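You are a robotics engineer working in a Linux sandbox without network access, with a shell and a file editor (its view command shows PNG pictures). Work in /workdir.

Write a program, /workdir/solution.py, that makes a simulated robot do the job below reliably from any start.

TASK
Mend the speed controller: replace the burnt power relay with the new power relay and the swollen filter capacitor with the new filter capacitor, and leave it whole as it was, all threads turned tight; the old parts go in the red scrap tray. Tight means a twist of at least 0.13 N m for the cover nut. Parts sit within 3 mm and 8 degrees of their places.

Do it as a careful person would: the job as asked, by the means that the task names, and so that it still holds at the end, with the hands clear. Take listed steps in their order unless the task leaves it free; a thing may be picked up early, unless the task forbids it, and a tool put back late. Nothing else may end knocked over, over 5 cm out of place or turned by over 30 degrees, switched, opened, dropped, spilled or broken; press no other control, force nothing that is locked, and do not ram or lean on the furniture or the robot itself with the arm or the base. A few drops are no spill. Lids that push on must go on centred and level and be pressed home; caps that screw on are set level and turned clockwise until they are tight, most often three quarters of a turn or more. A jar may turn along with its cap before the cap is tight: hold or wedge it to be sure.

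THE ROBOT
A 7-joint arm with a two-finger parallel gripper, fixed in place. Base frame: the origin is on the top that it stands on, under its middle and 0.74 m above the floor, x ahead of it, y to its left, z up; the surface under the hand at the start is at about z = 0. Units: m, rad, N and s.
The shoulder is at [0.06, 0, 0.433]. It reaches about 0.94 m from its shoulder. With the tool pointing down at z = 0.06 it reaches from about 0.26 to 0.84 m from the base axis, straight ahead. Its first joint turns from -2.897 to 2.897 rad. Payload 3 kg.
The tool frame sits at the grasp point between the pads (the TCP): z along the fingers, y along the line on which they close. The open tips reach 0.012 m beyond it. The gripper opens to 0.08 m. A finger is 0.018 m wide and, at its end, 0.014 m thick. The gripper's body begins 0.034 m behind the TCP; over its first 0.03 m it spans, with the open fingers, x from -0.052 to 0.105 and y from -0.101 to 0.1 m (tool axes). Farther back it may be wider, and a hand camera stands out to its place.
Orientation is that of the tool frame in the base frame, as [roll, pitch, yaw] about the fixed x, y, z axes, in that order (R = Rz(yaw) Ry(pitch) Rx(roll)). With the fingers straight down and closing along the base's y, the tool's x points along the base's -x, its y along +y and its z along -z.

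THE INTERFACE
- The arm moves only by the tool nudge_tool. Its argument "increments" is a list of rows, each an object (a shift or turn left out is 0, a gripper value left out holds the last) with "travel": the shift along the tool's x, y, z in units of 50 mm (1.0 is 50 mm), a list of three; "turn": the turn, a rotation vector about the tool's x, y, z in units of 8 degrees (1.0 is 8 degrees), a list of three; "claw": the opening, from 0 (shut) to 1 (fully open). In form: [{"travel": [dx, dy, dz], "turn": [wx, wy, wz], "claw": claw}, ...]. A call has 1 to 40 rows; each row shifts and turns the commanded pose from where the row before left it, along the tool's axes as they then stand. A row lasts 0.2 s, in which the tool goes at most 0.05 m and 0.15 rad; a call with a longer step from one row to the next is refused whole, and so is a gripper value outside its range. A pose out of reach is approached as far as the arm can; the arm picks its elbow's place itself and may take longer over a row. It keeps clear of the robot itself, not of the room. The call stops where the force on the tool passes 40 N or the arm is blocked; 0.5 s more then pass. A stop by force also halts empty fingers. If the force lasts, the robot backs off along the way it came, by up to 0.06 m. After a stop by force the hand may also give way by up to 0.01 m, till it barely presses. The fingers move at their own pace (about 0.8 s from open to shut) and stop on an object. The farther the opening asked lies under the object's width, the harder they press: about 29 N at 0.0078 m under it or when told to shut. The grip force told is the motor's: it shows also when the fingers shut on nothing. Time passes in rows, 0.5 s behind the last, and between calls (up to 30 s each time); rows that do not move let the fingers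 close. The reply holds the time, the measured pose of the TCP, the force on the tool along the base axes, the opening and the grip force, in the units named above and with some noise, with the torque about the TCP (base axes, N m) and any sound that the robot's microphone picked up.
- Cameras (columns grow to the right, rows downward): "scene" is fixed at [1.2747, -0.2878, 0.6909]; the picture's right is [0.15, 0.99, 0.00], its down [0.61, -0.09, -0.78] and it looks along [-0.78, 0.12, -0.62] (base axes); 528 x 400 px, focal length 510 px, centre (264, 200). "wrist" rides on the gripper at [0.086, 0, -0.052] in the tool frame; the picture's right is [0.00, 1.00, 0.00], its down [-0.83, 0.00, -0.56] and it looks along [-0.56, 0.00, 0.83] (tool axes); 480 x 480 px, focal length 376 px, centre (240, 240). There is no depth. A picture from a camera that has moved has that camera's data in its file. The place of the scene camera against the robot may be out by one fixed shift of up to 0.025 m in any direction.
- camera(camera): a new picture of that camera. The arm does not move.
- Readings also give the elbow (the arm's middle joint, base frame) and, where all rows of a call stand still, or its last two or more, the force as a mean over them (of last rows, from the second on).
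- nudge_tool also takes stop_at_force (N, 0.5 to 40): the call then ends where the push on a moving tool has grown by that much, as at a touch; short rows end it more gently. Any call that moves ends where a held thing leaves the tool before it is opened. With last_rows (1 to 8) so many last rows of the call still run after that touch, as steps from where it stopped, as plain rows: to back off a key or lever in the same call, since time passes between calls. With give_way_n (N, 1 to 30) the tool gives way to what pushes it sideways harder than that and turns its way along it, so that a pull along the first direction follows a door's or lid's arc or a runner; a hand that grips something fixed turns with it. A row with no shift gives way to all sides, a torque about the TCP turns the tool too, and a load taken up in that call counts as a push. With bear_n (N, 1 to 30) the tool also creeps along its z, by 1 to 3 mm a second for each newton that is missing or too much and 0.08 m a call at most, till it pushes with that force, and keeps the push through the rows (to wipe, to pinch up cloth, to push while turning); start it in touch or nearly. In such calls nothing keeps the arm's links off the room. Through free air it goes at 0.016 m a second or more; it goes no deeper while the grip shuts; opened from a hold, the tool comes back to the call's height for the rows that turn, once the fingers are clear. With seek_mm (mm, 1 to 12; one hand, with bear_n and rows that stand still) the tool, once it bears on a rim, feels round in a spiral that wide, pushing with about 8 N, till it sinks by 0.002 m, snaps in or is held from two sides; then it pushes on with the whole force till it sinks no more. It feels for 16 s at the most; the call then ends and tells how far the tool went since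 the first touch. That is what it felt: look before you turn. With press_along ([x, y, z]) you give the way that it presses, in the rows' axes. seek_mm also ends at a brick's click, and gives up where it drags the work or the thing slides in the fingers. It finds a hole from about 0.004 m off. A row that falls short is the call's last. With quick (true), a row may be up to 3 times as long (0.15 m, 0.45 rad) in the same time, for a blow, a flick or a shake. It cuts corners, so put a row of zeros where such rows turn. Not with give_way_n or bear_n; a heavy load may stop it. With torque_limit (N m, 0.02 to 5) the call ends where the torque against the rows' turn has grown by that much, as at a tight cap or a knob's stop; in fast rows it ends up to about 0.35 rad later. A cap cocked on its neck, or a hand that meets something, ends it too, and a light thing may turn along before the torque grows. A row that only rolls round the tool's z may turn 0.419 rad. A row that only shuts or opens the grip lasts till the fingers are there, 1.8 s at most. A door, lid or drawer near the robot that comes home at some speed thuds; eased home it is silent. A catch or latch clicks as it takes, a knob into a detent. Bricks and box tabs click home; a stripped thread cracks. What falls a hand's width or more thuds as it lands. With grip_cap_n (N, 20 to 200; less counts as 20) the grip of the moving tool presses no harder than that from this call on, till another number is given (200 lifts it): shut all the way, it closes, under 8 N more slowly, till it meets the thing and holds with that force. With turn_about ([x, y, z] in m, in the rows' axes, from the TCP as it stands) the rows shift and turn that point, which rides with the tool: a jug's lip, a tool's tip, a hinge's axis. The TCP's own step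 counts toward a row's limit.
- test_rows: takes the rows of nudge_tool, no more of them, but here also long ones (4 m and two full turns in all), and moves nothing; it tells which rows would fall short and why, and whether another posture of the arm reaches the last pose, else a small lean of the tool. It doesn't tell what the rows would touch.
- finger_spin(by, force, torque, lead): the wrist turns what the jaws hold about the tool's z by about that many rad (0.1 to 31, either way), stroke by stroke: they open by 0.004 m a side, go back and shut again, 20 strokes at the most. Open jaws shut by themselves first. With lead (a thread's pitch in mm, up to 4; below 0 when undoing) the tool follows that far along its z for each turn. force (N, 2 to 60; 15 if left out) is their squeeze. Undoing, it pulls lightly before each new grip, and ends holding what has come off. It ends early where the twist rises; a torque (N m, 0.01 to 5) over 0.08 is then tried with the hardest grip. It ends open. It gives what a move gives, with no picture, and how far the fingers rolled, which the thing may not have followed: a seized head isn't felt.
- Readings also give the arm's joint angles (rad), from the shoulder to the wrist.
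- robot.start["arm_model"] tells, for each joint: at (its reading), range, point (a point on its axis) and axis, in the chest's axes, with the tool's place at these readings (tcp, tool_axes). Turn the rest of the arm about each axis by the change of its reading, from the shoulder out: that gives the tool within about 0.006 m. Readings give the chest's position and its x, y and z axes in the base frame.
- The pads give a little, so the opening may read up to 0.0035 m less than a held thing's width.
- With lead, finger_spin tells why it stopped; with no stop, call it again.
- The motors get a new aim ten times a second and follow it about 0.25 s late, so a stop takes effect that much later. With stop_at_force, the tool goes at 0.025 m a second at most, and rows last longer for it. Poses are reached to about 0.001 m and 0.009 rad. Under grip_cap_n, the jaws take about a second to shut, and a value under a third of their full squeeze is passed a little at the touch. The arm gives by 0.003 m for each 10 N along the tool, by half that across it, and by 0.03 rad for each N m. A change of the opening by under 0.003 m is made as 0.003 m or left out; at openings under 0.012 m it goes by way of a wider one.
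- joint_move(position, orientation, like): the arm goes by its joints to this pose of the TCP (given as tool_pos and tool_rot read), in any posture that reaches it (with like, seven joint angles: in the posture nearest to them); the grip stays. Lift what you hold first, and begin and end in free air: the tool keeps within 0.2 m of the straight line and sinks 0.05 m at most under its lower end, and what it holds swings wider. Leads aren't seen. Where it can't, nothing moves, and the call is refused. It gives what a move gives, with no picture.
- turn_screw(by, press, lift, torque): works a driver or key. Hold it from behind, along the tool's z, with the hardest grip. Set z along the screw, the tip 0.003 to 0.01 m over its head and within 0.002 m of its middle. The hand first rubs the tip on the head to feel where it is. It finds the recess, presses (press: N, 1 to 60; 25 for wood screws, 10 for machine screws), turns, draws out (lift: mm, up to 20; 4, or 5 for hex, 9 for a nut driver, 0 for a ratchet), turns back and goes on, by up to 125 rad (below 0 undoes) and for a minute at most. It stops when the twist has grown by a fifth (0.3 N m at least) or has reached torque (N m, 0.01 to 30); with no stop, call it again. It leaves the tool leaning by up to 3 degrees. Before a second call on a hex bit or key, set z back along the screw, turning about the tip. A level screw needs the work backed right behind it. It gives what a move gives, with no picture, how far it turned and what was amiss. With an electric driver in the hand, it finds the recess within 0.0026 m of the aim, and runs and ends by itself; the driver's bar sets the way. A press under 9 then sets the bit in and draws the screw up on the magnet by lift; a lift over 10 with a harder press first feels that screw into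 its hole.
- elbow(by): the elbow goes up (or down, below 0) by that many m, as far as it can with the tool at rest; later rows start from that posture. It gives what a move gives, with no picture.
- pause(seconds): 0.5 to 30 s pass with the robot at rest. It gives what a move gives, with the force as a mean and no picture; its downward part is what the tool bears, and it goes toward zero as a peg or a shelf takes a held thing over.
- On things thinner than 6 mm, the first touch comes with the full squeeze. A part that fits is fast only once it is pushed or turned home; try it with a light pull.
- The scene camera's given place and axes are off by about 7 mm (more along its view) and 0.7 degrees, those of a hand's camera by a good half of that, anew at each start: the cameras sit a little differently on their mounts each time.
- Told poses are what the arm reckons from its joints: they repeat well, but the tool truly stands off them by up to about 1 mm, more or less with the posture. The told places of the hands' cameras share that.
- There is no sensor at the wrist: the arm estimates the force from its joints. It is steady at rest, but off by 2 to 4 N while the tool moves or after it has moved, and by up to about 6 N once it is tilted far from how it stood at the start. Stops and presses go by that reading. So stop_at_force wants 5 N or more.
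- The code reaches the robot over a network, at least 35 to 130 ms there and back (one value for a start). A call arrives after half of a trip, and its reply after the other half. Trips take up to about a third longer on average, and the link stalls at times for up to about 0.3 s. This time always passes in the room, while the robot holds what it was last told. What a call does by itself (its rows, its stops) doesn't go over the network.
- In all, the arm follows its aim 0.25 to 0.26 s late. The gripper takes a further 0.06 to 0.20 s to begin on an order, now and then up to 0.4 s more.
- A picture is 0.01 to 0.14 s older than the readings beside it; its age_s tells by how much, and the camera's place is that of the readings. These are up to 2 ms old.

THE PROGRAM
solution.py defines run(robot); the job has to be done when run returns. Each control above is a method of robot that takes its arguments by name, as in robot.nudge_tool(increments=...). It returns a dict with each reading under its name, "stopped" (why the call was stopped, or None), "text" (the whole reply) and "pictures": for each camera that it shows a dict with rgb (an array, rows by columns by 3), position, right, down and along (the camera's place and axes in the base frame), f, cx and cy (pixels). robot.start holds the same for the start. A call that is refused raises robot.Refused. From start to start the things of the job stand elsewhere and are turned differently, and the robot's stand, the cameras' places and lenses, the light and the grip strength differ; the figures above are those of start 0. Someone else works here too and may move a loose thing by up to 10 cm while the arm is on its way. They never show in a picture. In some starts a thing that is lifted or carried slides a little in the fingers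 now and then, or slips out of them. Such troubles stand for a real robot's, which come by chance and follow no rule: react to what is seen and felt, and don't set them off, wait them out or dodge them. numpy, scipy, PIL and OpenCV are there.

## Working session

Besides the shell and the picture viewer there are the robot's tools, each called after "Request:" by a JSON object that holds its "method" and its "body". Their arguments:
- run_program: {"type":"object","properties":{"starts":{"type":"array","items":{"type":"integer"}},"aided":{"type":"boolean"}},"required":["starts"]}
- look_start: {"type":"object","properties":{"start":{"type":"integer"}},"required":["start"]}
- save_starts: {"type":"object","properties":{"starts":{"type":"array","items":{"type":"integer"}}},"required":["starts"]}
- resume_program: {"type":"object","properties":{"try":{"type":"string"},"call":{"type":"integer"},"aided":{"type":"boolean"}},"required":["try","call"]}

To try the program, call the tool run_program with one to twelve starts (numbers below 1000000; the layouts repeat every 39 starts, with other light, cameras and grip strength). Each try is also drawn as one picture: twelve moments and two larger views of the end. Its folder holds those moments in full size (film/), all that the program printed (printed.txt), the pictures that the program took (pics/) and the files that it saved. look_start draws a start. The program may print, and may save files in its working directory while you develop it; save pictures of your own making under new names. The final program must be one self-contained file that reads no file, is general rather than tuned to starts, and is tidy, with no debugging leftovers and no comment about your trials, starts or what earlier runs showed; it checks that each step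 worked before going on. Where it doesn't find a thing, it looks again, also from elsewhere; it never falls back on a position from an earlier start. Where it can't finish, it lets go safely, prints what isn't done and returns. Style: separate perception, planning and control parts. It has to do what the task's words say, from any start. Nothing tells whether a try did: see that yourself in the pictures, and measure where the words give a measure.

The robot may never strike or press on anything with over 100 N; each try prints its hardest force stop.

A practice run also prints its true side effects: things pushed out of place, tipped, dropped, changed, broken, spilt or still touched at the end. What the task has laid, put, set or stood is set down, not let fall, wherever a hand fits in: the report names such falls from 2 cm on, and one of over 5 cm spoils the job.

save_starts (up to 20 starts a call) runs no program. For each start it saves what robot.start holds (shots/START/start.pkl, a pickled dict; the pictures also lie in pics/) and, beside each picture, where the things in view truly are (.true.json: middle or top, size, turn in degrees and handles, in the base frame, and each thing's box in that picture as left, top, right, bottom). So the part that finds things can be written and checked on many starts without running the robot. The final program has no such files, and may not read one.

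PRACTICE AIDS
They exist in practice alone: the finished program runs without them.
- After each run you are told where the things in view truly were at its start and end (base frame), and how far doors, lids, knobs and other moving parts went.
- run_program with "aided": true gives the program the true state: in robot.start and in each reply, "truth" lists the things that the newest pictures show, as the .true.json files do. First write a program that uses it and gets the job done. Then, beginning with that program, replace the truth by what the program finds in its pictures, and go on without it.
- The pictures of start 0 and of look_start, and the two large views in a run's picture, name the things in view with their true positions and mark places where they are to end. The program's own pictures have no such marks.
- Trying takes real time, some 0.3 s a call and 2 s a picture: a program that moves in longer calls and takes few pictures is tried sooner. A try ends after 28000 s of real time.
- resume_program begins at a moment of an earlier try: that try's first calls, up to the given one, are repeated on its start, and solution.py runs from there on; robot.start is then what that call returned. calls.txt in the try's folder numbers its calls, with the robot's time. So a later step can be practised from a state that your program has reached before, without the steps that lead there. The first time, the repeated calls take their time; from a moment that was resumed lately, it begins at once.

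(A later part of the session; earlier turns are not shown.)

```bash
cd /workdir && cat src/44_skills.py src/50_job.py
```

```text
class Mechanic:
    """The skills of the repair. Each checks its own outcome and raises a Setback if it has failed."""

    MOST_TURNING, THREAD_TURNING = 60.0, 39.0
    NUT_OPENING = 0.033
    TIGHT_TWIST = 0.16

    def __init__(self, hand, scout):
        self.hand, self.scout = hand, scout
        self.arm, self.planner, self.world = hand.arm, hand.planner, hand.world

    # Taking and putting down

    def pick(self, thing, grasp):
        """Take a thing from above, square to its top, and lift it clear."""
        self.planner.failed_grips.append(grasp.tool(thing.pose))
        above = HOVER * thing.pose[:3, :3] @ thing.kind.up(thing.pose)
        self.hand.travel(shifted(grasp.tool(thing.pose), above))
        self.arm.claw(grasp.opening)
        self.scout.recheck(thing)
        self.hand.move(shifted(grasp.tool(thing.pose), above))
        if self.hand.lower(grasp.tool(thing.pose)) > 0.003:
            raise Setback(f"something is in the way to the {thing.name}")
        height = STUD_TOP - 0.012 if thing.kind is COVER and not self.planner.lies_clear(thing) else 0.035
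        self.hand.grip(thing, grasp)
        self.planner.failed_grips.pop()
        self.hand.rise(height, 0.03)
        self.scout.measure_load()

    def goal_for_load(self, goals_for, height):
        grasp = self.hand.grasp
        return self.planner.goal_from(self.arm.posture, self.world.held(), grasp, goals_for(grasp), height)

    def hangs_well(self, seat):
        """Measure the load once more; tell whether it can still be brought to its seat."""
        return (self.scout.measure_load() > 0.45
                and np.isfinite(self.planner.least_cost(self.world.held(), self.hand.grasp, [(seat, 0)])))

    def put_down(self, goals_for):
        """Set the held thing down at the best of its goals."""
        world, load, grasp = self.world, self.world.held(), self.hand.grasp
        goal = self.goal_for_load(goals_for, 0.035)
        self.hand.travel(shifted(grasp.tool(goal), 0.035 * Z))
        if world.in_tray(goal) and has_gone(world.tray, [self.scout.snap()], world):
            self.scout.survey()
            raise Setback("the scrap tray is not where it was")
        self.scout.measure_load()
        floor = goal[2, 3] - load.kind.extent(goal)
        hanging = self.arm.aim @ load.in_hand
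        drop = hanging[2, 3] - load.kind.extent(hanging) - floor
        if self.hand.lower(shifted(self.arm.aim, -drop * Z), beyond=0.005) > 0.008:
            world.felt.append(Block(goal, -load.kind.half - 0.015, load.kind.half + 0.015))
            raise Setback(f"something is in the way under the {load.name}")
        self.hand.release()
        load.pose = load.kind.resting(load.pose, floor)
        self.hand.rise(0.045)

    def parking(self, thing):
        """A function that gives, for a grasp, the goals at which a thing may wait."""
        if thing.kind is COVER:
            goals = self.planner.cover_goals(thing)
            return lambda grasp: goals
        spots = self.planner.spots(thing)
        return lambda grasp: self.planner.goals_on(spots, thing.kind, grasp)

    def transfer(self, thing, grasps, goals_for):
        """Take the thing and set it down at a goal; tell whether there was a way to."""
        grasp = self.planner.choose(thing, grasps, goals_for)
        if grasp:
            self.pick(thing, grasp)
            self.put_down(goals_for)
        return grasp is not None

    def try_to_bring(self, thing, goals_for):
        """Carry the thing, the way up it is, to one of the goals; tell whether there was a way to."""
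        kind, pose = thing.kind, thing.pose
        if self.transfer(thing, grasps_on(kind, pose, SMALL_TILTS), goals_for):
            return True
        awkward = grasps_on(kind, pose, ALL_TILTS, awkward=True)
        return not thing.fitted and kind is not COVER and self.transfer(thing, awkward, goals_for)

    def bring(self, thing, goals_for):
        if not self.try_to_bring(thing, goals_for):
            raise Setback(f"the hand finds no way to move the {thing.name}")

    def lay_better(self, thing, goals_for, tilts):
        """Give a thing that is not upright a quarter turn, or else move it to where the next grasp is easier."""
        kind, flat = thing.kind, thing.kind.resting(thing.pose, 0.0)
        if thing.upright:
            following = self.planner.serving(thing, grasps_on(kind, flat, tilts), goals_for)
        elif self.transfer(thing, grasps_on(kind, thing.pose, QUARTER_TURN_TILTS, True), self.parking(thing)):
            return
        else:
            following = grasps_on(kind, flat, (-33, 50), quarter_turn=True)
        goals = self.planner.staging_goals(thing, following)
        self.bring(thing, lambda grasp: goals)

    def take_upright(self, thing, goals_for, tilts=SMALL_TILTS):
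        """Take a loose thing so that it can be brought upright to a goal, standing it up first if need be."""
        for _ in range(6):
            self.scout.survey()
            views = self.scout.inspect(thing)
            if thing.upright:
                old = self.world.old_one.get(thing)
                if old and is_worn(thing, views):
                    thing.pose, old.pose = old.pose, thing.pose
                    raise Setback(f"what was taken for the {thing.name} is the {old.name}")
                if thing.kind is RELAY and lettering_side(thing, views) < 0:
                    thing.pose = thing.pose @ level((0, 0, 0), np.pi)
                grasp = self.planner.choose(thing, grasps_on(thing.kind, thing.pose, tilts), goals_for)
                if grasp:
                    return self.pick(thing, grasp)
            self.lay_better(thing, goals_for, tilts)
        raise Setback(f"the {thing.name} could not be stood up")

    def let_go(self, anywhere):
        """After a setback: draw the hand back and set down what it holds, if need be right below."""
        self.arm.rest(2)
        self.hand.check_load()
        load = self.world.held()
        if not load:
            self.arm.claw(max(0.03, self.arm.opening + 0.006))
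        self.hand.rise(np.clip(0.16 - self.arm.pose[2, 3], 0, 0.075))
        if load:
            self.scout.measure_load()
            try:
                self.put_down(self.parking(load))
            except Setback:
                if not (anywhere and self.world.held()):
                    raise
                self.hand.lower(shifted(self.arm.aim, -self.arm.aim[2, 3] * Z))
                self.hand.release()
                self.hand.rise()

    # The parts that plug in

    def plug_in(self, part, socket, place):
        """Fetch a new part and press it into its socket."""
        def seats(pose):
            yaws = np.arange(0, 360, 20) * DEG if part.kind.is_round else [0]
            return lambda grasp: [(pose @ level((0, 0, part.kind.half[2]), yaw), 0) for yaw in yaws]

        pose = self.world.bench @ frame((*place, BOARD_TOP))
        self.take_upright(part, seats(pose))
        grasp = self.hand.grasp
        seat = self.goal_for_load(seats(pose), HOVER)
        hover = shifted(grasp.tool(seat), HOVER * Z)
        found = self.scout.measure_fixture(
            socket, pose, [self.planner.side_view(hover, seat[:3, 3], grasp.width), hover])
        if found is None:
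            raise Setback(f"the socket for the {part.name} does not show")
        seat = found @ inverse(pose) @ seat
        if not self.hangs_well(seat):
            raise Setback(f"the {part.name} has slid in the fingers")
        self.hand.move(shifted(grasp.tool(seat), HOVER * Z))
        self.arm.sounds = ""
        self.find_way_in(seat, SOCKET_TOP - BOARD_TOP)
        self.hand.release()
        self.hand.rise(0.03)
        part.pose, part.fitted = seat, self.press_home(carry(seat, part.kind.half[2] * Z))
        self.hand.rise()
        if not part.fitted:
            raise Setback(f"the {part.name} did not click home")

    def press_home(self, top):
        """Press on a part's top with shut fingers, harder each time; tell whether it has clicked."""
        axes = self.arm.aim[:3, :3]
        lowest = (np.clip(-0.2 * axes[2, 0], -0.007, 0.007), 0, 0.012)
        touch = frame(top - axes @ lowest, axes)
        self.hand.move(shifted(touch, 0.008 * Z), claw=0.0)
        for force in (16, 26, 34):
            self.arm.glide(shifted(touch, -0.02 * Z), 0.008, stop_at_force=force)
            self.hand.move(shifted(touch, 0.004 * Z), 0.03)
            if "snap" in self.arm.sounds:
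                return True
        return False

    def find_way_in(self, seat, depth):
        """Lower the load into a seat that is so deep, trying round about if it meets the rim."""
        for offset in np.vstack([(0, 0), circle(0.0011, 6), circle(0.0021, 10)]):
            above = shifted(self.hand.grasp.tool(seat), (*offset, depth + 0.004))
            self.hand.lower(above)
            self.hand.steady(above)
            if self.hand.lower(shifted(self.arm.aim, -(depth + 0.004) * Z), beyond=0.002, force=8) < 0.0032:
                return
        raise Setback(f"the {self.world.held().name} does not go in")

    # The cover

    def refit_cover(self):
        """Fetch the cover and lower it over the studs."""
        world, cover = self.world, self.world.cover
        board = self.scout.measure_fixture(
            BOARD, world.bench @ frame((0, 0, BOARD_TOP)), self.planner.views_from_above(0.17)[::2])
        if board is None:
            raise Setback("the board does not show")
        world.set_bench(level((*board[:2, 3], 0), yaw_of(board)))
        seat = world.bench @ frame((0, 0, COVER_SEAT))
        self.take_upright(cover, lambda grasp: [(seat, 0)])
        grasp = self.hand.grasp
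        self.hand.travel(shifted(grasp.tool(seat), (STUD_TOP - 0.008) * Z))
        self.scout.measure_load()
        self.hand.move(shifted(grasp.tool(seat), (STUD_TOP - 0.008) * Z))
        self.find_way_in(seat, 0.014)
        self.scout.measure_load()
        if self.arm.pose[2, 3] - grasp.tool(seat)[2, 3] > 0.004:
            raise Setback("the cover does not go down")
        self.hand.release()
        cover.pose, cover.fitted = seat, True
        self.hand.rise()

    # The nuts

    def pull(self):
        """Pull lightly at a nut; tell whether it comes along."""
        start, before = self.arm.aim, self.arm.pose[2, 3]
        self.arm.glide(shifted(start, 0.0028 * Z), rest=1)
        free = self.arm.pose[2, 3] - before > 0.0016
        if free:
            free = self.arm.glide(shifted(start, 0.008 * Z), 0.008, stop_at_force=6)
        if not free:
            self.arm.glide(start)
        return free

    def stroke(self, strokes, place, start, angle):
        """Open the jaws round the nut, go to the start heading, grip and turn by the angle."""
        heading = np.arctan2(-self.arm.aim[0, 1], self.arm.aim[1, 1])
        back = (start - strokes.low) - ((heading - strokes.low + 1) % (2 * np.pi) - 1)
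        done = self.arm.follow(strokes.arc(self.arm.aim, place, back), claw=self.NUT_OPENING)
        self.arm.trust_readings(0.5)
        pose = strokes.pose(place, start)
        done = done and self.arm.glide(pose)
        done = done and self.arm.follow(strokes.arc(pose, place, angle), claw=0.0)
        if not done:
            raise Setback(f"the hand was stopped at the nut ({self.arm.stopped})")
        if abs(self.arm.opening - 0.021) > 0.003:
            raise Setback("the jaws missed the nut")

    def measure_nut(self, nut, strokes, headings):
        """Measure a nut on its stud, from above it at these headings."""
        self.arm.claw(self.NUT_OPENING)
        found = self.scout.measure_fixture(
            NUT, nut.pose, [shifted(strokes.pose(nut.place, heading), HOVER * Z) for heading in headings], [nut])
        if found is None:
            nut.lose()
            raise Setback(f"the {nut.name} is not on its stud")
        nut.pose = found

    def come_to_nut(self, nut, undoing):
        """Bring the open jaws round a nut on its stud; give the strokes for it."""
        strokes = self.planner.strokes(nut, nut.place)
        headings = (strokes.high, strokes.low) if undoing else (strokes.low, strokes.high)
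        self.measure_nut(nut, strokes, headings)
        pose = strokes.pose(nut.place, headings[1])
        self.hand.move(shifted(pose, HOVER * Z))
        if self.hand.lower(pose) > 0.002:
            raise Setback(f"something is in the way to the {nut.name}")
        return strokes

    def unscrew(self, nut):
        """Undo a nut and lift it off its stud."""
        strokes = self.come_to_nut(nut, undoing=True)
        for _ in range(int(self.MOST_TURNING / strokes.span) + 1):
            self.stroke(strokes, nut.place, strokes.low, strokes.span)
            in_hand = inverse(self.arm.pose) @ nut.pose
            nut.pose = shifted(nut.pose, THREAD_PITCH * strokes.span / (2 * np.pi) * Z)
            if nut.place[2] > NUT_SEAT + 0.003 and self.pull():
                self.hand.hold(nut, Grasp(in_hand, 2 * NUT.half[0], Z), in_hand)
                self.hand.rise(0.025)
                self.scout.measure_load()
                return
        raise Setback(f"the {nut.name} does not come off")

    def start_nut(self, nut):
        """Fetch a nut, set it on a stud and turn it until the thread has caught; give the strokes."""
        tip = self.world.free_stud()
        strokes = self.planner.strokes(nut, tip[:3, 3])
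        on_tip = (NUT_ON_TIP - STUD_TOP) * Z

        def seats(grasp):
            yaw = strokes.high - np.arctan2(-grasp.in_hand[1, 0], grasp.in_hand[1, 1])
            return [(level(tip[:3, 3] + on_tip, yaw), 0)]

        self.take_upright(nut, seats, [strokes.tilt / DEG])
        grasp = self.hand.grasp
        seat = self.goal_for_load(seats, HOVER)
        hover = shifted(grasp.tool(seat), HOVER * Z)
        found = self.scout.measure_fixture(STUD, tip, [strokes.arc(hover, tip[:3, 3], -strokes.span)[-1], hover])
        if found is None:
            raise Setback("a stud does not show")
        seat[:2, 3] = found[:2, 3]
        if not self.hangs_well(seat):
            raise Setback(f"the {nut.name} has slid in the fingers")
        self.hand.move(shifted(grasp.tool(seat), HOVER * Z))
        self.hand.lower(shifted(grasp.tool(seat), 0.005 * Z))
        self.hand.steady(shifted(grasp.tool(seat), 0.005 * Z))
        if self.hand.lower(shifted(self.arm.aim, -0.005 * Z), beyond=0.003) > 0.003:
            raise Setback(f"the {nut.name} does not sit on its stud")
        pressed = shifted(self.arm.aim, (self.arm.pose[2, 3] - self.arm.aim[2, 3] - 0.001) * Z)
        self.arm.glide(pressed)
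        self.arm.follow(strokes.arc(self.arm.aim, seat[:3, 3], -strokes.span))
        self.hand.check_load()
        nut.pose, nut.in_hand, nut.fitted = seat, None, True
        return strokes

    def creep(self, strokes, place, steps):
        """Turn clockwise in small steps; give for each the twist that the wrist's lag stands for."""
        lags = []
        for _ in range(steps):
            self.arm.follow(strokes.arc(self.arm.aim, place, -0.025))
            lags.append(turn_vector(self.arm.pose[:3, :3] @ self.arm.aim[:3, :3].T)[2])
        return np.array(lags) / self.arm.GIVE

    def resisting_twist(self, strokes, place):
        """The twist that a nut withstands. It comes in waves as the pads slip over the nut's ribs."""
        self.stroke(strokes, place, strokes.high, -0.25)
        loaded = np.convolve(self.creep(strokes, place, 24), np.ones(6) / 6, "valid").max()
        self.arm.follow(strokes.arc(self.arm.aim, place, 0.6), claw=self.NUT_OPENING)
        self.arm.follow(strokes.arc(self.arm.aim, place, -0.15))
        return loaded - self.creep(strokes, place, 12).mean()

    def tighten(self, nut, strokes):
        """Turn a nut until the fingers slip on it; make sure of the twist and that it is down on the cover."""
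        for turned in np.arange(strokes.span, self.MOST_TURNING, strokes.span):
            self.stroke(strokes, nut.place, strokes.high, -strokes.span)
            drop = min(THREAD_PITCH * strokes.span / (2 * np.pi), max(0.0, nut.place[2] - NUT_SEAT))
            nut.pose = shifted(nut.pose, -drop * Z)
            tight = turned >= self.THREAD_TURNING and self.resisting_twist(strokes, nut.place) > self.TIGHT_TWIST
            if tight:
                break
        self.hand.rise()
        self.measure_nut(nut, strokes, (strokes.high, strokes.low))
        if nut.place[2] > NUT_SEAT + 0.003:
            self.unscrew(nut)
            raise Setback(f"the {nut.name} has not gone down its thread")
        if not tight:
            raise Setback(f"the {nut.name} does not come tight")


# ------------------------------------------------------------------------------------------------
# The job
# ------------------------------------------------------------------------------------------------

class Repair:
    """The steps of the job. Each may be begun anew from whatever state a setback has left."""

    TRIES = 10

    def __init__(self, robot):
        self.world = World()
        planner = TaskPlanner(Kinematics(robot.start), self.world)
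        self.hand = Hand(Arm(robot), planner, self.world)
        self.scout = Scout(self.hand, robot.start)
        self.mechanic = Mechanic(self.hand, self.scout)

    def steps(self):
        world = self.world
        first, second = world.nuts
        return [("find the controller", self.scout.find_bench),
                ("take off the first nut", lambda: self.take_off_nut(first)),
                ("take off the second nut", lambda: self.take_off_nut(second)),
                ("take off the cover", self.set_cover_aside),
                ("scrap the burnt relay", lambda: self.scrap(world.old_relay)),
                ("fit the new relay", lambda: self.fit(world.new_relay, RELAY_SOCKET, RELAY_PLACE)),
                ("scrap the swollen capacitor", lambda: self.scrap(world.old_capacitor)),
                ("fit the new capacitor", lambda: self.fit(world.new_capacitor, CAPACITOR_SOCKET, CAPACITOR_PLACE)),
                ("put the cover back", self.close),
                ("tighten the first nut", lambda: self.fasten(first)),
                ("tighten the second nut", lambda: self.fasten(second)),
                ("check the bench", self.check)]

    def take_off_nut(self, nut):
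        if nut.fitted:
            self.mechanic.unscrew(nut)
            self.mechanic.put_down(self.mechanic.parking(nut))
        else:
            self.scout.inspect(nut)
            if self.world.on_controller(nut):
                self.mechanic.bring(nut, self.mechanic.parking(nut))

    def set_cover_aside(self):
        """See to it that the cover lies apart from the controller and all other things."""
        cover = self.world.cover
        self.scout.survey()
        self.scout.require(cover)
        if not self.hand.planner.lies_clear(cover):
            if not cover.fitted:
                self.scout.inspect(cover)
            self.mechanic.bring(cover, self.mechanic.parking(cover))

    def scrap(self, part):
        """Lay an old part in the tray; one that has fallen into it is taken up and set down anew."""
        planner = self.hand.planner
        self.scout.survey()
        self.scout.require(self.world.tray)
        if not part.fitted:
            self.scout.inspect(part)
        spots = planner.tray_spots(part)

        def goals_for(grasp):
            return planner.goals_on(spots, part.kind, grasp)

        if not self.world.in_tray(part.pose):
            self.mechanic.bring(part, goals_for)
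        elif part.has_fallen:
            self.mechanic.try_to_bring(part, goals_for)

    def fit(self, part, socket, place):
        if not part.fitted:
            self.mechanic.plug_in(part, socket, place)

    def close(self):
        if not self.world.cover.fitted:
            self.set_cover_aside()
            self.mechanic.refit_cover()

    def fasten(self, nut):
        if nut.fitted:
            strokes = self.mechanic.come_to_nut(nut, undoing=False)
        else:
            strokes = self.mechanic.start_nut(nut)
        self.mechanic.tighten(nut, strokes)

    def check(self):
        for part in (self.world.old_relay, self.world.old_capacitor):
            self.scrap(part)

    def attempt(self, name, step):
        """Try a step until it works, a limited number of times; tell whether it did.

        An unforeseen error counts as a setback, so that the hand still lets go safely.
        """
        for tries in range(self.TRIES):
            try:
                if tries:
                    self.mechanic.let_go(anywhere=tries > 1)
                step()
                return True
            except Exception as setback:
                print(f"{name}: {setback}")
        return False

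    def carry_out(self):
        """Do all steps; give the names of those that are not done."""
        steps = self.steps()
        while steps and self.attempt(*steps[0]):
            steps.pop(0)
        if steps:
            self.attempt("let go", lambda: self.mechanic.let_go(anywhere=True))
        return [name for name, _ in steps]


def run(robot):
    repair = Repair(robot)
    left = repair.carry_out()
    print("Not done: " + "; ".join(left) if left else "The controller is mended.")
```

```bash
cd /workdir && cat dev/t50.py; echo ------; cat dev/t51.py; echo ------; cat dev/trace.py; echo -----; cat dev/ed.py; cat tmp/exp_a.py; echo; cat dev/drawsim.py; cat dev/movesim.py
```

```text
import sys,pickle,glob,os,json; sys.path.insert(0,'/workdir/dev')
from sol import *
from PIL import Image
np.set_printoptions(precision=3,suppress=True,linewidth=200)
def load_run(d):
    snaps=pickle.load(open(d+'/snaps.pkl','rb')); fs=sorted(glob.glob(d+'/pics/*_wrist.png'),key=lambda p:int(os.path.basename(p).split('_')[0]))[1:]
    return snaps,fs
def view_of(s,f):
    pic=json.load(open(f[:-4]+'.json')); pic['rgb']=np.asarray(Image.open(f).convert('RGB')); return View(pic,s['cast'],s['corr'])
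if __name__=='__main__':
  for d in sorted(glob.glob('runs/03[47]_start*')):
    snaps,fs=load_run(d); N=[];T=[]
    if len(snaps)!=len(fs): print(d,len(snaps),len(fs)); continue
    for s,f in list(zip(snaps,fs))[9:60]:
        if 'overview' not in s['by'] or s['world']['first nut'][2] or s['world']['scrap tray'][0] is None or s['world']['first nut'][0] is None: continue
        v=view_of(s,f); n=v.project(carry(s['world']['first nut'][0],np.c_[circle(0.007,12),np.full(12,0.0065)])); t=v.project(carry(s['world']['scrap tray'][0],np.c_[circle(0.012,12),np.full(12,-0.007)]))
        if min(n.min(),t.min())<5 or max(n.max(),t.max())>330: continue
        N.append(np.median(sample(v.rgb,n[None])[0],0)); T.append(np.median(sample(v.rgb,t[None])[0],0))
    if N:
        n,t=np.median(N,0),np.median(T,0); print(d[5:],len(N),'nut',n.round(2),(n/n[0])[1:],'tray',t.round(2),(t/t[0])[1:],'lnB/G',np.log(n[2]/n[1]).round(3),np.log(t[2]/t[1]).round(3))
------
from t50 import *
rows=[]
for d in sorted(glob.glob('runs/041_start12[1-4]')):
    snaps,fs=load_run(d); T=[t for s in snaps[-9:] for t in s['truth'] if t['name']=='cover nut' and t['centre'][2]<0.06][-1]; p=np.array(T['centre']); a=[];b=[]
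    for s,f in list(zip(snaps,fs))[-9:]:
        v=view_of(s,f); c=v.project(p); h=0.035*v.scale(p)
        if min(c)<20 or max(c)>440: continue
        M=np.float32([[80/h,0,80-c[0]*80/h],[0,80/h,80-c[1]*80/h]])
        sm=cv2.GaussianBlur(v.rgb,(0,0),1.2); r,g,bl=sm.transpose(2,0,1); w=(g-bl)/np.maximum(r-bl,1)
        a.append(cv2.warpAffine(np.uint8(np.clip(v.rgb,0,255))[...,::-1],M,(160,160))); b.append(cv2.warpAffine(cv2.applyColorMap(np.uint8(ramp(w,-0.05,0.2)*255),cv2.COLORMAP_JET),M,(160,160)))
    a=a[-7:]; b=b[-7:]
    for x in (a,b): rows.append(np.hstack(x+[x[0]*0]*(7-len(x))))
cv2.imwrite('tmp/m2.png',np.vstack(rows))
------


# ---- development tail ----
import pickle,os,sys,time,traceback,copy,builtins
RESUMES={598:('034_start98',375),556:('034_start100',343)}
STOP_AFTER=None
_L=open('log.txt','w',buffering=1); _S=dict(calls=0,clock=0,truth={},depth=0,snaps=[],rep=None,last=None)
np.set_printoptions(precision=1,suppress=True,linewidth=200)
def log(*a): builtins.print(f"{_S['calls']:4d} {_S['clock']:6.1f} "+'  '*_S['depth']+' '.join(str(x) for x in a),file=_L)
def print(*a):
    if sys.exc_info()[0] not in (None,Setback): log('Traceback',traceback.format_exc()); builtins.print('CRASH',traceback.format_exc()[-200:])
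    log('PRINT',*a); _S['np']=_S.get('np',0)+1
    if 'Not done' in str(a[0]) or 'mended' in str(a[0]): builtins.print(str(a[0])[:60],f"{_S['clock']:.0f}s setbacks {_S['np']-1}")
NAMES={'cover':'vented cover','first nut':'cover nut','second nut':'cover nut','burnt relay':'burnt power relay','swollen capacitor':'swollen filter capacitor','new relay':'new power relay','new capacitor':'new filter capacitor','scrap tray':'scrap tray'}
class Spy:
    def __init__(s,r): s.r=r; s.start=r.start; s.Refused=r.Refused
    def __getattr__(s,n):
        def f(**k):
            try: rep=getattr(s.r,n)(**k)
            except s.r.Refused as e: log('! REFUSED',n,str(e)[:80],k if n=='joint_move' else ''); raise
            _S['calls']+=1; _S['clock']=rep.get('clock',_S['clock'])
            if n=='camera': _S['truth']=rep.get('truth') or []
            else:
                _S['last']=rep
                if rep['stopped'] or rep.get('heard') or 'short' in rep['text']: log('!',n,(rep['stopped'] or '')[:70],rep.get('heard') or '','SHORT '+rep['text'][:200] if 'short' in rep['text'] else '','F',rep['wrist_force'],'z',rep['tool_pos'][2],'o',rep['opening'])
            return rep
        return f
def B(p):
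    w=_S['rep'].world
    if p is None: return 'None'
    if w.bench is None: return str(p[:3,3]*1000)
    l=inverse(w.bench)@p; return f'{l[:3,3]*1000} up{np.degrees(np.arccos(np.clip(l[2,2],-1,1))):.0f} yaw{yaw_of(l)/DEG:.0f}'
def err(th,pose=None):
    pose=pose if pose is not None else (th.pose if th.in_hand is None else _S['rep'].hand.arm.pose@th.in_hand)
    if pose is None: return f'{th.name} LOST'
    c=[t for t in _S['truth'] if t['name']==NAMES[th.name]]
    if not c: return f'{th.name} {B(pose)}'
    p=pose[:3,3]+(0.007*pose[:3,2] if th.kind is COVER else 0); t=min(c,key=lambda t:np.linalg.norm(p-t['centre']))
    return f"{th.name} {B(pose)} err{(p-t['centre'])*1000} t{t['tilt']}"
def wrap(cls,name,after=None):
    f=getattr(cls,name)
    def g(self,*a,**k):
        log(name,*[x.name for x in a if isinstance(x,Thing)]); _S['depth']+=1
        try:
            r=f(self,*a,**k)
            if after: log('=',after(self,r,*a,**k))
            return r
        finally: _S['depth']-=1
    setattr(cls,name,g)
def post(cls,name,after):
    f=getattr(cls,name)
    def g(self,*a,**k):
        r=f(self,*a,**k); t=after(self,r,*a,**k)
        if t: log(name,t)
        return r
    setattr(cls,name,g)
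def _snap(s,v):
    w=s.world; _S['snaps'].append(dict(call=_S['calls'],by=[f.name for f in traceback.extract_stack() if f.name not in ('g','<lambda>')][-7:-1],tool=s.arm.pose,q=s.arm.posture,opening=s.arm.opening,truth=_S['truth'],cast=s.cast,corr=s.correction,blind=np.packbits(v.blind),
        world={t.name:(t.pose,t.in_hand,t.fitted) for t in w.things},bench=w.bench,leaflet=w.leaflet))
post(Scout,'snap',_snap)
post(Study,'matched',lambda s,r,p:_S.update(m=round(r,2)))
for n in ('pick','put_down','lay_better','let_go','plug_in','refit_cover','unscrew','start_nut','tighten','take_upright'): wrap(Mechanic,n)
wrap(Scout,'find_bench',lambda s,r:f"{s.correction[:3,3]*1000} m{_S['m']} cast {s.cast.round(2).tolist()}")
post(Scout,'take_stock',lambda s,r,v:' | '.join(err(t) for t in s.world.loose()))
wrap(Scout,'inspect',lambda s,r,t:err(t))
post(Scout,'recheck',lambda s,r,t:f"{err(t)} m{_S['m']}")
post(Scout,'measure_load',lambda s,r:(lambda t:f"{t.in_hand[:3,3]*1000} pitch{np.degrees(np.arctan2(t.in_hand[0,2],-t.in_hand[2,2])):.1f} m{r:.2f} {err(t)}")(s.world.held()))
post(Scout,'measure_fixture',lambda s,r,k,p,*a:f"{B(r)} moved {None if r is None else (r-p)[:3,3]*1000} m{_S['m']}")
post(Hand,'lower',lambda s,r,g,*a,**k:f"left {r*1000:.1f} off{(s.arm.pose-g)[:2,3]*1000} F{_S['last']['wrist_force']}")
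post(Hand,'grip',lambda s,r,t,g:f"o{s.arm.opening} f{_S['last']['finger_force']} tilt{np.degrees(np.arcsin(s.arm.pose[2,0])):.0f} askew{g.askew/DEG:.0f} planned{g.in_hand[:3,3]*1000}")
post(Hand,'release',lambda s,r:f"{B(s.arm.pose)}")
post(Mechanic,'creep',lambda s,r,*a:' '.join(f'{x*100:.0f}' for x in r))
post(Mechanic,'pull',lambda s,r:f"{r}")
post(Mechanic,'stroke',lambda s,r,k,p,a,b:f"{b:.1f} off{(s.arm.pose-s.arm.aim)[:3,3]*1000} F{_S['last']['wrist_force']} o{s.arm.opening}")
post(TaskPlanner,'strokes',lambda s,r,*a:f"tilt{r.tilt/DEG:.0f} span{r.span:.1f}")
post(Mechanic,'resisting_twist',lambda s,r,*a:f"{r:.3f}")
_iw=is_worn
def is_worn(p,v):
    x=_iw(p,v); log('worn',x); return x
DROP=0.0
_tr=Hand.travel
def travel(s,goal):
    load=s.world.held()
    if 'rng' not in _S: _S['rng']=np.random.default_rng(int(_S['start']['pictures']['wrist']['rgb'].sum())+SEED)
    g=_S['rng']
    if load and g.random()<DROP and _S.get('drops',0)<6:
        _S['drops']=_S.get('drops',0)+1
        r=s.planner.route(s.arm.posture,goal,s.arm.opening); k=g.integers(len(r))
        for pose,q in r[:k]: s.arm.swing([pose],q)
        q=s.arm.posture+(r[k][1]-s.arm.posture)*g.random(); pose=s.planner.kinematics.forward(q[None])[0][0]
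        s.arm.swing([pose],q); log('INJECT',load.name,B(s.arm.pose@load.in_hand))
        s.arm.claw(s.arm.opening+0.007,rest=2); s.arm.claw(0.0,rest=1); s.check_load()
    return _tr(s,goal)
Hand.travel=travel
SEED=1
NUTLOG=False
_st=Mechanic.stroke
def stroke(s,k,p,a,b):
    _st(s,k,p,a,b)
    if NUTLOG and b<0:
        s.arm.picture('scene'); c=[t for t in _S['truth'] if t['name']=='cover nut' and np.linalg.norm(p-t['centre'])<0.02]
        log('  nut',[(t['centre'][2],t['yaw'],t['tilt']) for t in c])
        _S['k']=_S.get('k',0)+1
        if _S['k']==4:
            s.resisting_twist(k,p)
Mechanic.stroke=stroke
_ti=Mechanic.tighten
def tighten(s,*a): _S['k']=0; return _ti(s,*a)
Mechanic.tighten=tighten
_ls=lettering_side
def lettering_side(r,v):
    x=_ls(r,v); log('lettering',round(float(x),4)); return x
_attempt=Repair.attempt
def attempt(self,name,step):
    arm=self.hand.arm; r=arm.robot; arm.robot=None; pickle.dump(self,open(f"state{_S['calls']}.pkl",'wb')) if False else pickle.dump(dict(things={t.name:(t.pose,t.in_hand,t.fitted) for t in self.world.things},w={k:getattr(self.world,k) for k in ('bench','leaflet','bare_table')},cast=self.scout.cast,corr=self.scout.correction,mount=self.scout.told_mount,aim=arm.aim,step=name,start=_S['start']),open(f"state{_S['calls']}.pkl",'wb')); arm.robot=r
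    log('STEP',name); _S['depth']=1
    try: ok=_attempt(self,name,step)
    finally: _S['depth']=0; pickle.dump(_S['snaps'],open('snaps.pkl','wb'))
    if name==STOP_AFTER: raise SystemExit
    return ok
Repair.attempt=attempt
def run(robot):
    spy=Spy(robot); st=None; RESUME=None
    if robot.start['clock']>5: RESUME=RESUMES[min(RESUMES,key=lambda c:abs(c-robot.start['clock']))]
    if RESUME:
        import glob
        st=pickle.load(open(f'/workdir/runs/{RESUME[0]}/state{RESUME[1]}.pkl','rb')); _S['calls']=RESUME[1]; spy.start=st['start']
    _S['start']=spy.start
    rep=_S['rep']=Repair(spy)
    if st:
        for t in rep.world.things: t.pose,t.in_hand,t.fitted=st['things'][t.name]
        for k,v in st['w'].items(): setattr(rep.world,k,v)
        rep.world.chart=bench_chart(rep.world.bench,0.003); rep.scout.cast,rep.scout.correction=st['cast'],st['corr']; rep.hand.arm.aim=st['aim']; rep.hand.arm.rest()
        steps=rep.steps(); steps=steps[[n for n,_ in steps].index(st['step']):]; rep.steps=lambda:steps
    try:
        left=rep.carry_out()
        print("Not done: " + "; ".join(left) if left else "The controller is mended.")
    except SystemExit: pass
    except Exception: log(traceback.format_exc()); builtins.print('CRASH',traceback.format_exc()[-300:])
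-----
def sub(p,a,b,n=1):
    p='/workdir/'+p; s=open(p).read(); assert a in s,(p,a); open(p,'w').write(s.replace(a,b) if n==0 else s.replace(a,b,n))
def between(p,a,b,new):
    p='/workdir/'+p; s=open(p).read(); i=s.index(a); j=s.index(b,i) if b else len(s); open(p,'w').write(s[:i]+new+s[j:])


# ---- development tail ----
import pickle,os,sys,time,traceback,copy,builtins
RESUMES={598:('034_start98',375),556:('034_start100',343)}
STOP_AFTER=None
_L=open('log.txt','w',buffering=1); _S=dict(calls=0,clock=0,truth={},depth=0,snaps=[],rep=None,last=None)
np.set_printoptions(precision=1,suppress=True,linewidth=200)
def log(*a): builtins.print(f"{_S['calls']:4d} {_S['clock']:6.1f} "+'  '*_S['depth']+' '.join(str(x) for x in a),file=_L)
def print(*a):
    if sys.exc_info()[0] not in (None,Setback): log('Traceback',traceback.format_exc()); builtins.print('CRASH',traceback.format_exc()[-200:])
    log('PRINT',*a); _S['np']=_S.get('np',0)+1
    if 'Not done' in str(a[0]) or 'mended' in str(a[0]): builtins.print(str(a[0])[:60],f"{_S['clock']:.0f}s setbacks {_S['np']-1}")
NAMES={'cover':'vented cover','first nut':'cover nut','second nut':'cover nut','burnt relay':'burnt power relay','swollen capacitor':'swollen filter capacitor','new relay':'new power relay','new capacitor':'new filter capacitor','scrap tray':'scrap tray'}
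class Spy:
    def __init__(s,r): s.r=r; s.start=r.start; s.Refused=r.Refused
    def __getattr__(s,n):
        def f(**k):
            try: rep=getattr(s.r,n)(**k)
            except s.r.Refused as e: log('! REFUSED',n,str(e)[:80],k if n=='joint_move' else ''); raise
            _S['calls']+=1; _S['clock']=rep.get('clock',_S['clock'])
            if n=='camera': _S['truth']=rep.get('truth') or []
            else:
                _S['last']=rep
                if rep['stopped'] or rep.get('heard') or 'short' in rep['text']: log('!',n,(rep['stopped'] or '')[:70],rep.get('heard') or '','SHORT '+rep['text'][:200] if 'short' in rep['text'] else '','F',rep['wrist_force'],'z',rep['tool_pos'][2],'o',rep['opening'])
            return rep
        return f
def B(p):
    w=_S['rep'].world
    if p is None: return 'None'
    if w.bench is None: return str(p[:3,3]*1000)
    l=inverse(w.bench)@p; return f'{l[:3,3]*1000} up{np.degrees(np.arccos(np.clip(l[2,2],-1,1))):.0f} yaw{yaw_of(l)/DEG:.0f}'
def err(th,pose=None):
    pose=pose if pose is not None else (th.pose if th.in_hand is None else _S['rep'].hand.arm.pose@th.in_hand)
    if pose is None: return f'{th.name} LOST'
    c=[t for t in _S['truth'] if t['name']==NAMES[th.name]]
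    if not c: return f'{th.name} {B(pose)}'
    p=pose[:3,3]+(0.007*pose[:3,2] if th.kind is COVER else 0); t=min(c,key=lambda t:np.linalg.norm(p-t['centre']))
    return f"{th.name} {B(pose)} err{(p-t['centre'])*1000} t{t['tilt']}"
def wrap(cls,name,after=None):
    f=getattr(cls,name)
    def g(self,*a,**k):
        log(name,*[x.name for x in a if isinstance(x,Thing)]); _S['depth']+=1
        try:
            r=f(self,*a,**k)
            if after: log('=',after(self,r,*a,**k))
            return r
        finally: _S['depth']-=1
    setattr(cls,name,g)
def post(cls,name,after):
    f=getattr(cls,name)
    def g(self,*a,**k):
        r=f(self,*a,**k); t=after(self,r,*a,**k)
        if t: log(name,t)
        return r
    setattr(cls,name,g)
def _snap(s,v):
    w=s.world; _S['snaps'].append(dict(call=_S['calls'],by=[f.name for f in traceback.extract_stack() if f.name not in ('g','<lambda>')][-7:-1],tool=s.arm.pose,q=s.arm.posture,opening=s.arm.opening,truth=_S['truth'],cast=s.cast,corr=s.correction,blind=np.packbits(v.blind),
        world={t.name:(t.pose,t.in_hand,t.fitted) for t in w.things},bench=w.bench,leaflet=w.leaflet))
post(Scout,'snap',_snap)
post(Study,'matched',lambda s,r,p:_S.update(m=round(r,2)))
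for n in ('pick','put_down','lay_better','let_go','plug_in','refit_cover','unscrew','start_nut','tighten','take_upright'): wrap(Mechanic,n)
wrap(Scout,'find_bench',lambda s,r:f"{s.correction[:3,3]*1000} m{_S['m']} cast {s.cast.round(2).tolist()}")
post(Scout,'take_stock',lambda s,r,v:' | '.join(err(t) for t in s.world.loose()))
wrap(Scout,'inspect',lambda s,r,t:err(t))
post(Scout,'recheck',lambda s,r,t:f"{err(t)} m{_S['m']}")
post(Scout,'measure_load',lambda s,r:(lambda t:f"{t.in_hand[:3,3]*1000} pitch{np.degrees(np.arctan2(t.in_hand[0,2],-t.in_hand[2,2])):.1f} m{r:.2f} {err(t)}")(s.world.held()))
post(Scout,'measure_fixture',lambda s,r,k,p,*a:f"{B(r)} moved {None if r is None else (r-p)[:3,3]*1000} m{_S['m']}")
post(Hand,'lower',lambda s,r,g,*a,**k:f"left {r*1000:.1f} off{(s.arm.pose-g)[:2,3]*1000} F{_S['last']['wrist_force']}")
post(Hand,'grip',lambda s,r,t,g:f"o{s.arm.opening} f{_S['last']['finger_force']} tilt{np.degrees(np.arcsin(s.arm.pose[2,0])):.0f} askew{g.askew/DEG:.0f} planned{g.in_hand[:3,3]*1000}")
post(Hand,'release',lambda s,r:f"{B(s.arm.pose)}")
post(Mechanic,'creep',lambda s,r,*a:' '.join(f'{x*100:.0f}' for x in r))
post(Mechanic,'pull',lambda s,r:f"{r}")
post(Mechanic,'stroke',lambda s,r,k,p,a,b:f"{b:.1f} off{(s.arm.pose-s.arm.aim)[:3,3]*1000} F{_S['last']['wrist_force']} o{s.arm.opening}")
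post(TaskPlanner,'strokes',lambda s,r,*a:f"tilt{r.tilt/DEG:.0f} span{r.span:.1f}")
post(Mechanic,'resisting_twist',lambda s,r,*a:f"{r:.3f}")
_iw=is_worn
def is_worn(p,v):
    x=_iw(p,v); log('worn',x); return x
DROP=0.0
_tr=Hand.travel
def travel(s,goal):
    load=s.world.held()
    if 'rng' not in _S: _S['rng']=np.random.default_rng(int(_S['start']['pictures']['wrist']['rgb'].sum())+SEED)
    g=_S['rng']
    if load and g.random()<DROP and _S.get('drops',0)<6:
        _S['drops']=_S.get('drops',0)+1
        r=s.planner.route(s.arm.posture,goal,s.arm.opening); k=g.integers(len(r))
        for pose,q in r[:k]: s.arm.swing([pose],q)
        q=s.arm.posture+(r[k][1]-s.arm.posture)*g.random(); pose=s.planner.kinematics.forward(q[None])[0][0]
        s.arm.swing([pose],q); log('INJECT',load.name,B(s.arm.pose@load.in_hand))
        s.arm.claw(s.arm.opening+0.007,rest=2); s.arm.claw(0.0,rest=1); s.check_load()
    return _tr(s,goal)
Hand.travel=travel
SEED=1
NUTLOG=False
_st=Mechanic.stroke
def stroke(s,k,p,a,b):
    _st(s,k,p,a,b)
    if NUTLOG and b<0:
        s.arm.picture('scene'); c=[t for t in _S['truth'] if t['name']=='cover nut' and np.linalg.norm(p-t['centre'])<0.02]
        log('  nut',[(t['centre'][2],t['yaw'],t['tilt']) for t in c])
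        _S['k']=_S.get('k',0)+1
        if _S['k']==4:
            s.resisting_twist(k,p)
Mechanic.stroke=stroke
_ti=Mechanic.tighten
def tighten(s,*a): _S['k']=0; return _ti(s,*a)
Mechanic.tighten=tighten
_ls=lettering_side
def lettering_side(r,v):
    x=_ls(r,v); log('lettering',round(float(x),4)); return x
_attempt=Repair.attempt
def attempt(self,name,step):
    arm=self.hand.arm; r=arm.robot; arm.robot=None; pickle.dump(self,open(f"state{_S['calls']}.pkl",'wb')) if False else pickle.dump(dict(things={t.name:(t.pose,t.in_hand,t.fitted) for t in self.world.things},w={k:getattr(self.world,k) for k in ('bench','leaflet','bare_table')},cast=self.scout.cast,corr=self.scout.correction,mount=self.scout.told_mount,aim=arm.aim,step=name,start=_S['start']),open(f"state{_S['calls']}.pkl",'wb')); arm.robot=r
    log('STEP',name); _S['depth']=1
    try: ok=_attempt(self,name,step)
    finally: _S['depth']=0; pickle.dump(_S['snaps'],open('snaps.pkl','wb'))
    if name==STOP_AFTER: raise SystemExit
    return ok
Repair.attempt=attempt
def run(robot):
    spy=Spy(robot); st=None; RESUME=None
    if robot.start['clock']>5: RESUME=RESUMES[min(RESUMES,key=lambda c:abs(c-robot.start['clock']))]
    if RESUME:
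        import glob
        st=pickle.load(open(f'/workdir/runs/{RESUME[0]}/state{RESUME[1]}.pkl','rb')); _S['calls']=RESUME[1]; spy.start=st['start']
    _S['start']=spy.start
    rep=_S['rep']=Repair(spy)
    if st:
        for t in rep.world.things: t.pose,t.in_hand,t.fitted=st['things'][t.name]
        for k,v in st['w'].items(): setattr(rep.world,k,v)
        rep.world.chart=bench_chart(rep.world.bench,0.003); rep.scout.cast,rep.scout.correction=st['cast'],st['corr']; rep.hand.arm.aim=st['aim']; rep.hand.arm.rest()
        steps=rep.steps(); steps=steps[[n for n,_ in steps].index(st['step']):]; rep.steps=lambda:steps
    try:
        left=rep.carry_out()
        print("Not done: " + "; ".join(left) if left else "The controller is mended.")
    except SystemExit: pass
    except Exception: log(traceback.format_exc()); builtins.print('CRASH',traceback.format_exc()[-300:])

def run(robot):
    spy=Spy(robot); _S['start']=spy.start; rep=_S['rep']=Repair(spy); w=rep.world; m=rep.mechanic; arm=rep.hand.arm; pl=rep.hand.planner
    g=np.random.default_rng(int(spy.start['pictures']['wrist']['rgb'].sum()))
    try:
        rep.attempt("find the controller",rep.scout.find_bench)
        nut=w.nuts[0]; m.unscrew(nut)
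        spot=carry(w.tray.pose,(g.uniform(-0.04,0.04),g.uniform(-0.025,0.025),g.uniform(0.04,0.07)))
        axes=hand_axes(np.arctan2(spot[1],spot[0])+np.pi*0,0)
        for t in (g.choice([0,0,45,55]),0):
            try: rep.hand.travel(frame(spot+0.02*Z*(t>0),hand_axes(np.arctan2(spot[1],spot[0]),-t*DEG))); break
            except Setback as e: log('no',e)
        rep.hand.release(); arm.rest(3); rep.hand.rise()
        nut.pose=NUT.resting(frame(spot),0.012); nut.pose[2,3]=0.0185
        true=None
        for side in (dict(), dict(y=0.03,distance=0.3,tilts=(0,17),along=w.bench[:3,1])):
            rep.scout.overview(**side)
            for s in _S['snaps'][-3:]:
                for t in s['truth']:
                    if t['name']=='cover nut' and t['centre'][2]<0.06: true=t
        log('TRUE',true); builtins.print(true)
        p=np.array(true['centre']); views=rep.scout.look_at(p,0.19,(17,34))
        for sign in (1,-1): views+=rep.scout.look_at(p,0.19,(-15,0),unlike=[unit(p-v.eye) for v in views],along=sign*w.bench[:3,0])
        pickle.dump(_S['snaps'],open('snaps.pkl','wb'))
        # far reach in free air, beside the leaflet
        k=pl.kinematics; k.low[3]=0.475; far=carry(w.bench,(0,-0.2,0)); bearing=np.arctan2(far[1],far[0]-0.06)
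        def at(q4,z):
            q=np.array([[bearing,a,0,q4,0,0.1,0] for a in np.arange(1,1.72,0.005)]); P=k.forward(q)[0]; i=np.argmin(abs(P[:,2,3]-z)); return P[i],q[i]
        pose,q=at(0.8,0.2); rep.hand.travel(shifted(pose,0.02*Z))
        for q4 in (0.72,0.66,0.6,0.55,0.5):
            pose,q=at(q4,0.14); up=shifted(pose,0.06*Z); qu=k.solve([up],q)[0][0]
            ok=arm.swing([up],qu); ok2=arm.glide(pose,0.025,rest=2,stop_at_force=6)
            log('FAR',q4,ok,ok2,'q',arm.posture.round(2).tolist(),'off',(arm.pose-pose)[:3,3]*1000,f'{gap(arm.pose,pose)[1]:.3f}','F',_S['last']['wrist_force'])
            arm.glide(up,0.03)
    except Exception: log(traceback.format_exc()); builtins.print('CRASH',traceback.format_exc()[-300:])
    pickle.dump(_S['snaps'],open('snaps.pkl','wb'))

# draw the loaded routes of a planned job in the bench frame; arg: module, out, starts
import sys,importlib; sys.path.insert(0,'/workdir/dev')
import plansim; from plansim import *
def P(w,p):
    l=carry(inverse(w.bench),p); return np.int32(np.stack([(l[...,0]+0.3)*640,(0.16-l[...,1])*640],-1))
def draw(s):
    w,pl=setup(s%39,np.random.default_rng(s)); im=np.full((250,520,3),255,np.uint8); out=[]; t0=time.time(); per=[]; slow=[0]
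    def box(pose,h,c,t=1): cv2.polylines(im,[P(w,carry(pose,np.array([[1,1,0],[1,-1,0],[-1,-1,0],[-1,1,0]])*h))],True,c,t)
    box(w.bench@frame((0,-0.01,0)),np.array([0.3,0.12,0]),(170,170,170)); box(w.bench@frame((0,0.1,0)),np.array([0.48,0.31,0]),(0,150,0)); box(w.bench,COVER.half,(0,0,0)); box(w.tray.pose,TRAY.half,(0,0,200))
    col={'cover':(160,80,0),'nut':(0,0,255),'relay':(0,150,255),'capacitor':(255,0,200)}
    for t in (w.new_relay,w.new_capacitor): cv2.circle(im,tuple(P(w,t.place).tolist()),8,col[t.name.split()[-1]],-1)
    def carry_to(thing,g,G,h0,h1):
        a=shifted(g.tool(thing.pose),h0*Z); q=pl.kinematics.solve([a])[0][0]; thing.in_hand=g.in_hand; thing.fitted=False; t1=time.time()
        goal=pl.goal_from(q,thing,g,G,h1); r=pl.route(q,shifted(g.tool(goal),h1*Z),g.width); slow[0]=max(slow[0],time.time()-t1)
        qs=[q]+[x for _,x in r]; run=np.vstack([pl.sweep(x,y) for x,y in zip(qs,qs[1:])]); pts=(pl.kinematics.forward(run)[0]@g.in_hand)[:,:3,3]
        c=col[thing.name.split()[-1]]; cv2.polylines(im,[P(w,pts)],False,c,2 if thing.kind is COVER else 1)
        out.append(f"{thing.name.split()[-1][:3]}{len(r)}/{pts[:,2].max()*100:.0f}")
        thing.in_hand=None; thing.pose=thing.kind.resting(goal,goal[2,3]-thing.kind.extent(goal))
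        box(thing.pose,COVER.half,c) if thing.kind is COVER else cv2.circle(im,tuple(P(w,thing.place).tolist()),7,c,1)
    class M(Mechanic):
        def __init__(s): s.planner,s.world=pl,w
        def transfer(s,thing,grasps,goals_for):
            g=pl.choose(thing,grasps,goals_for)
            if not g: out.append('x'); return False
            G=goals_for(g); seat=len(G) in (1,18)
            carry_to(thing,g,G,0.071 if thing.kind is COVER and thing.fitted else 0.035,(0.075 if thing.kind is COVER else 0.06) if seat else 0.035); return True
    m=M(); S=[]
    try:
        for n in w.nuts:
            k=pl.strokes(n,n.place); S.append(k); g=Grasp(inverse(k.pose(n.place,k.high))@n.pose,0.022,Z,0); n.in_hand=g.in_hand; n.fitted=False
            carry_to(n,g,m.parking(n)(g),0.038,0.035)
        m.bring(w.cover,m.parking(w.cover))
        for old,new,place in ((w.old_relay,w.new_relay,RELAY_PLACE),(w.old_capacitor,w.new_capacitor,CAPACITOR_PLACE)):
            sp=pl.tray_spots(old); m.bring(old,lambda g:pl.goals_on(sp,old.kind,g))
            pose=w.bench@frame((*place,BOARD_TOP+new.kind.half[2])); G=[(pose@level((0,0,0),y*DEG),0) for y in (range(0,360,20) if new.kind.is_round else [0])]
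            for i in range(6):
                if new.upright and m.transfer(new,grasps_on(new.kind,new.pose,SMALL_TILTS),lambda g:G): new.fitted=True; break
                m.lay_better(new,lambda g:G,SMALL_TILTS)
            else: raise Setback('never')
        seat=w.bench@frame((0,0,COVER_SEAT))
        if not m.transfer(w.cover,grasps_on(COVER,w.cover.pose,SMALL_TILTS),lambda g:[(seat,0)]): raise Setback('cover')
        for n,k in zip(w.nuts,S):
            if FLIP: n.pose=NUT.resting(n.pose@frame(rotation=turn(np.pi*X)),n.place[2]-0.0065)
            w.cover.pose=seat; w.cover.fitted=True; w.old_relay.fitted=False; tip=carry(w.bench,((STUD_X if n is w.nuts[0] else -STUD_X),0,NUT_ON_TIP))
            seats=lambda g:[(level(tip,k.high-np.arctan2(-g.in_hand[1,0],g.in_hand[1,1])),0)]
            for i in range(6):
                if n.upright and m.transfer(n,grasps_on(NUT,n.pose,[k.tilt/DEG]),seats): n.fitted=True; break
                m.lay_better(n,seats,[k.tilt/DEG])
            else: raise Setback('nut')
    except Setback as e: out.append(f'FAIL {e}')
    cv2.putText(im,str(s),(4,16),0,0.6,(0,0,0),2)
    return im,f'{s} '+' '.join(out)+f' {time.time()-t0:.0f}s slow{slow[0]:.0f}'
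if __name__=='__main__':
    from multiprocessing import Pool
    ims=[]
    with Pool(2) as p:
        for im,r in p.imap(draw,map(int,sys.argv[2:])): ims.append(im); print(r,flush=True)
    ims+=[ims[0]*0]*(-len(ims)%3); cv2.imwrite(sys.argv[1],np.vstack([np.hstack(ims[i:i+3]) for i in range(0,len(ims),3)]))
# displace a new part by up to 10 cm and see whether the planner gets it to its socket
import sys; sys.path.insert(0,'/workdir/dev')
from plansim import *
def one(s):
    rng=np.random.default_rng(s); w,pl=setup(s%39,rng)
    w.cover.fitted=False; w.cover.pose=w.bench@level((0.4,0.0,0.028),np.pi/2)
    for n,y in zip(w.nuts,(0.3,0.35)): n.fitted=False; n.pose=w.bench@frame((y,0.13,0.0065))
    which=rng.integers(2); new,old,place=((w.new_relay,w.old_relay,RELAY_PLACE),(w.new_capacitor,w.old_capacitor,CAPACITOR_PLACE))[which]
    old.fitted=False; old.pose=w.tray.pose@frame((0.03,0,0.007)); p0=new.pose
    for _ in range(100):
        a=rng.uniform(0,2*np.pi); r=rng.uniform(0.06,0.1); p=shifted(p0,(r*np.cos(a),r*np.sin(a),0)); l=carry(inverse(w.bench),p[:3,3])
        new.pose=new.kind.resting(p,w.floor_under(p[:3,3],new))
        if l[1]>-0.195 and pl.lies_clear(new) and not w.in_tray(new.pose) and new.place[2]<0.03: break
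    start=new.pose.copy(); out=[]
    class M(Mechanic):
        def __init__(s): s.planner,s.world=pl,w
        def transfer(s,thing,grasps,goals_for):
            g=pl.choose(thing,grasps,goals_for)
            if not g: out.append('x'); return False
            G=goals_for(g); goal=G[np.argmin(pl.goal_costs(thing,g,G))][0]; out.append(f'a{g.askew/DEG:.0f}' if g.askew else 'o')
            thing.pose=thing.kind.resting(goal,goal[2,3]-thing.kind.extent(goal)); return True
        def draw_near(s,thing,*a):
            d=pl.drag(thing) if hasattr(pl,'drag') else None
            if d is None: raise Setback('no drag')
            out.append('D'); p=shifted(thing.pose,d[1]); thing.pose=thing.kind.resting(p,w.floor_under(p[:3,3],thing))
    m=M(); pose=w.bench@frame((*place,BOARD_TOP+new.kind.half[2])); G=[(pose@level((0,0,0),y*DEG),0) for y in (range(0,360,20) if new.kind.is_round else [0])]
    try:
        for i in range(6):
            if new.upright and m.transfer(new,grasps_on(new.kind,new.pose,SMALL_TILTS),lambda g:G): break
            m.lay_better(new,lambda g:G,SMALL_TILTS)
        else: raise Setback('never')
    except Setback as e: out.append(f'FAIL {e}')
    return f"{s} L{s%39} {new.name} {(carry(inverse(w.bench),start[:3,3])*1000).round()} d{np.linalg.norm(start[:3,3]-pl.kinematics.points[1]):.3f} "+' '.join(out)
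if __name__=='__main__':
    from multiprocessing import Pool
    with Pool(2) as p:
        for r in p.imap(one,map(int,sys.argv[1:])): print(r,flush=True)
```

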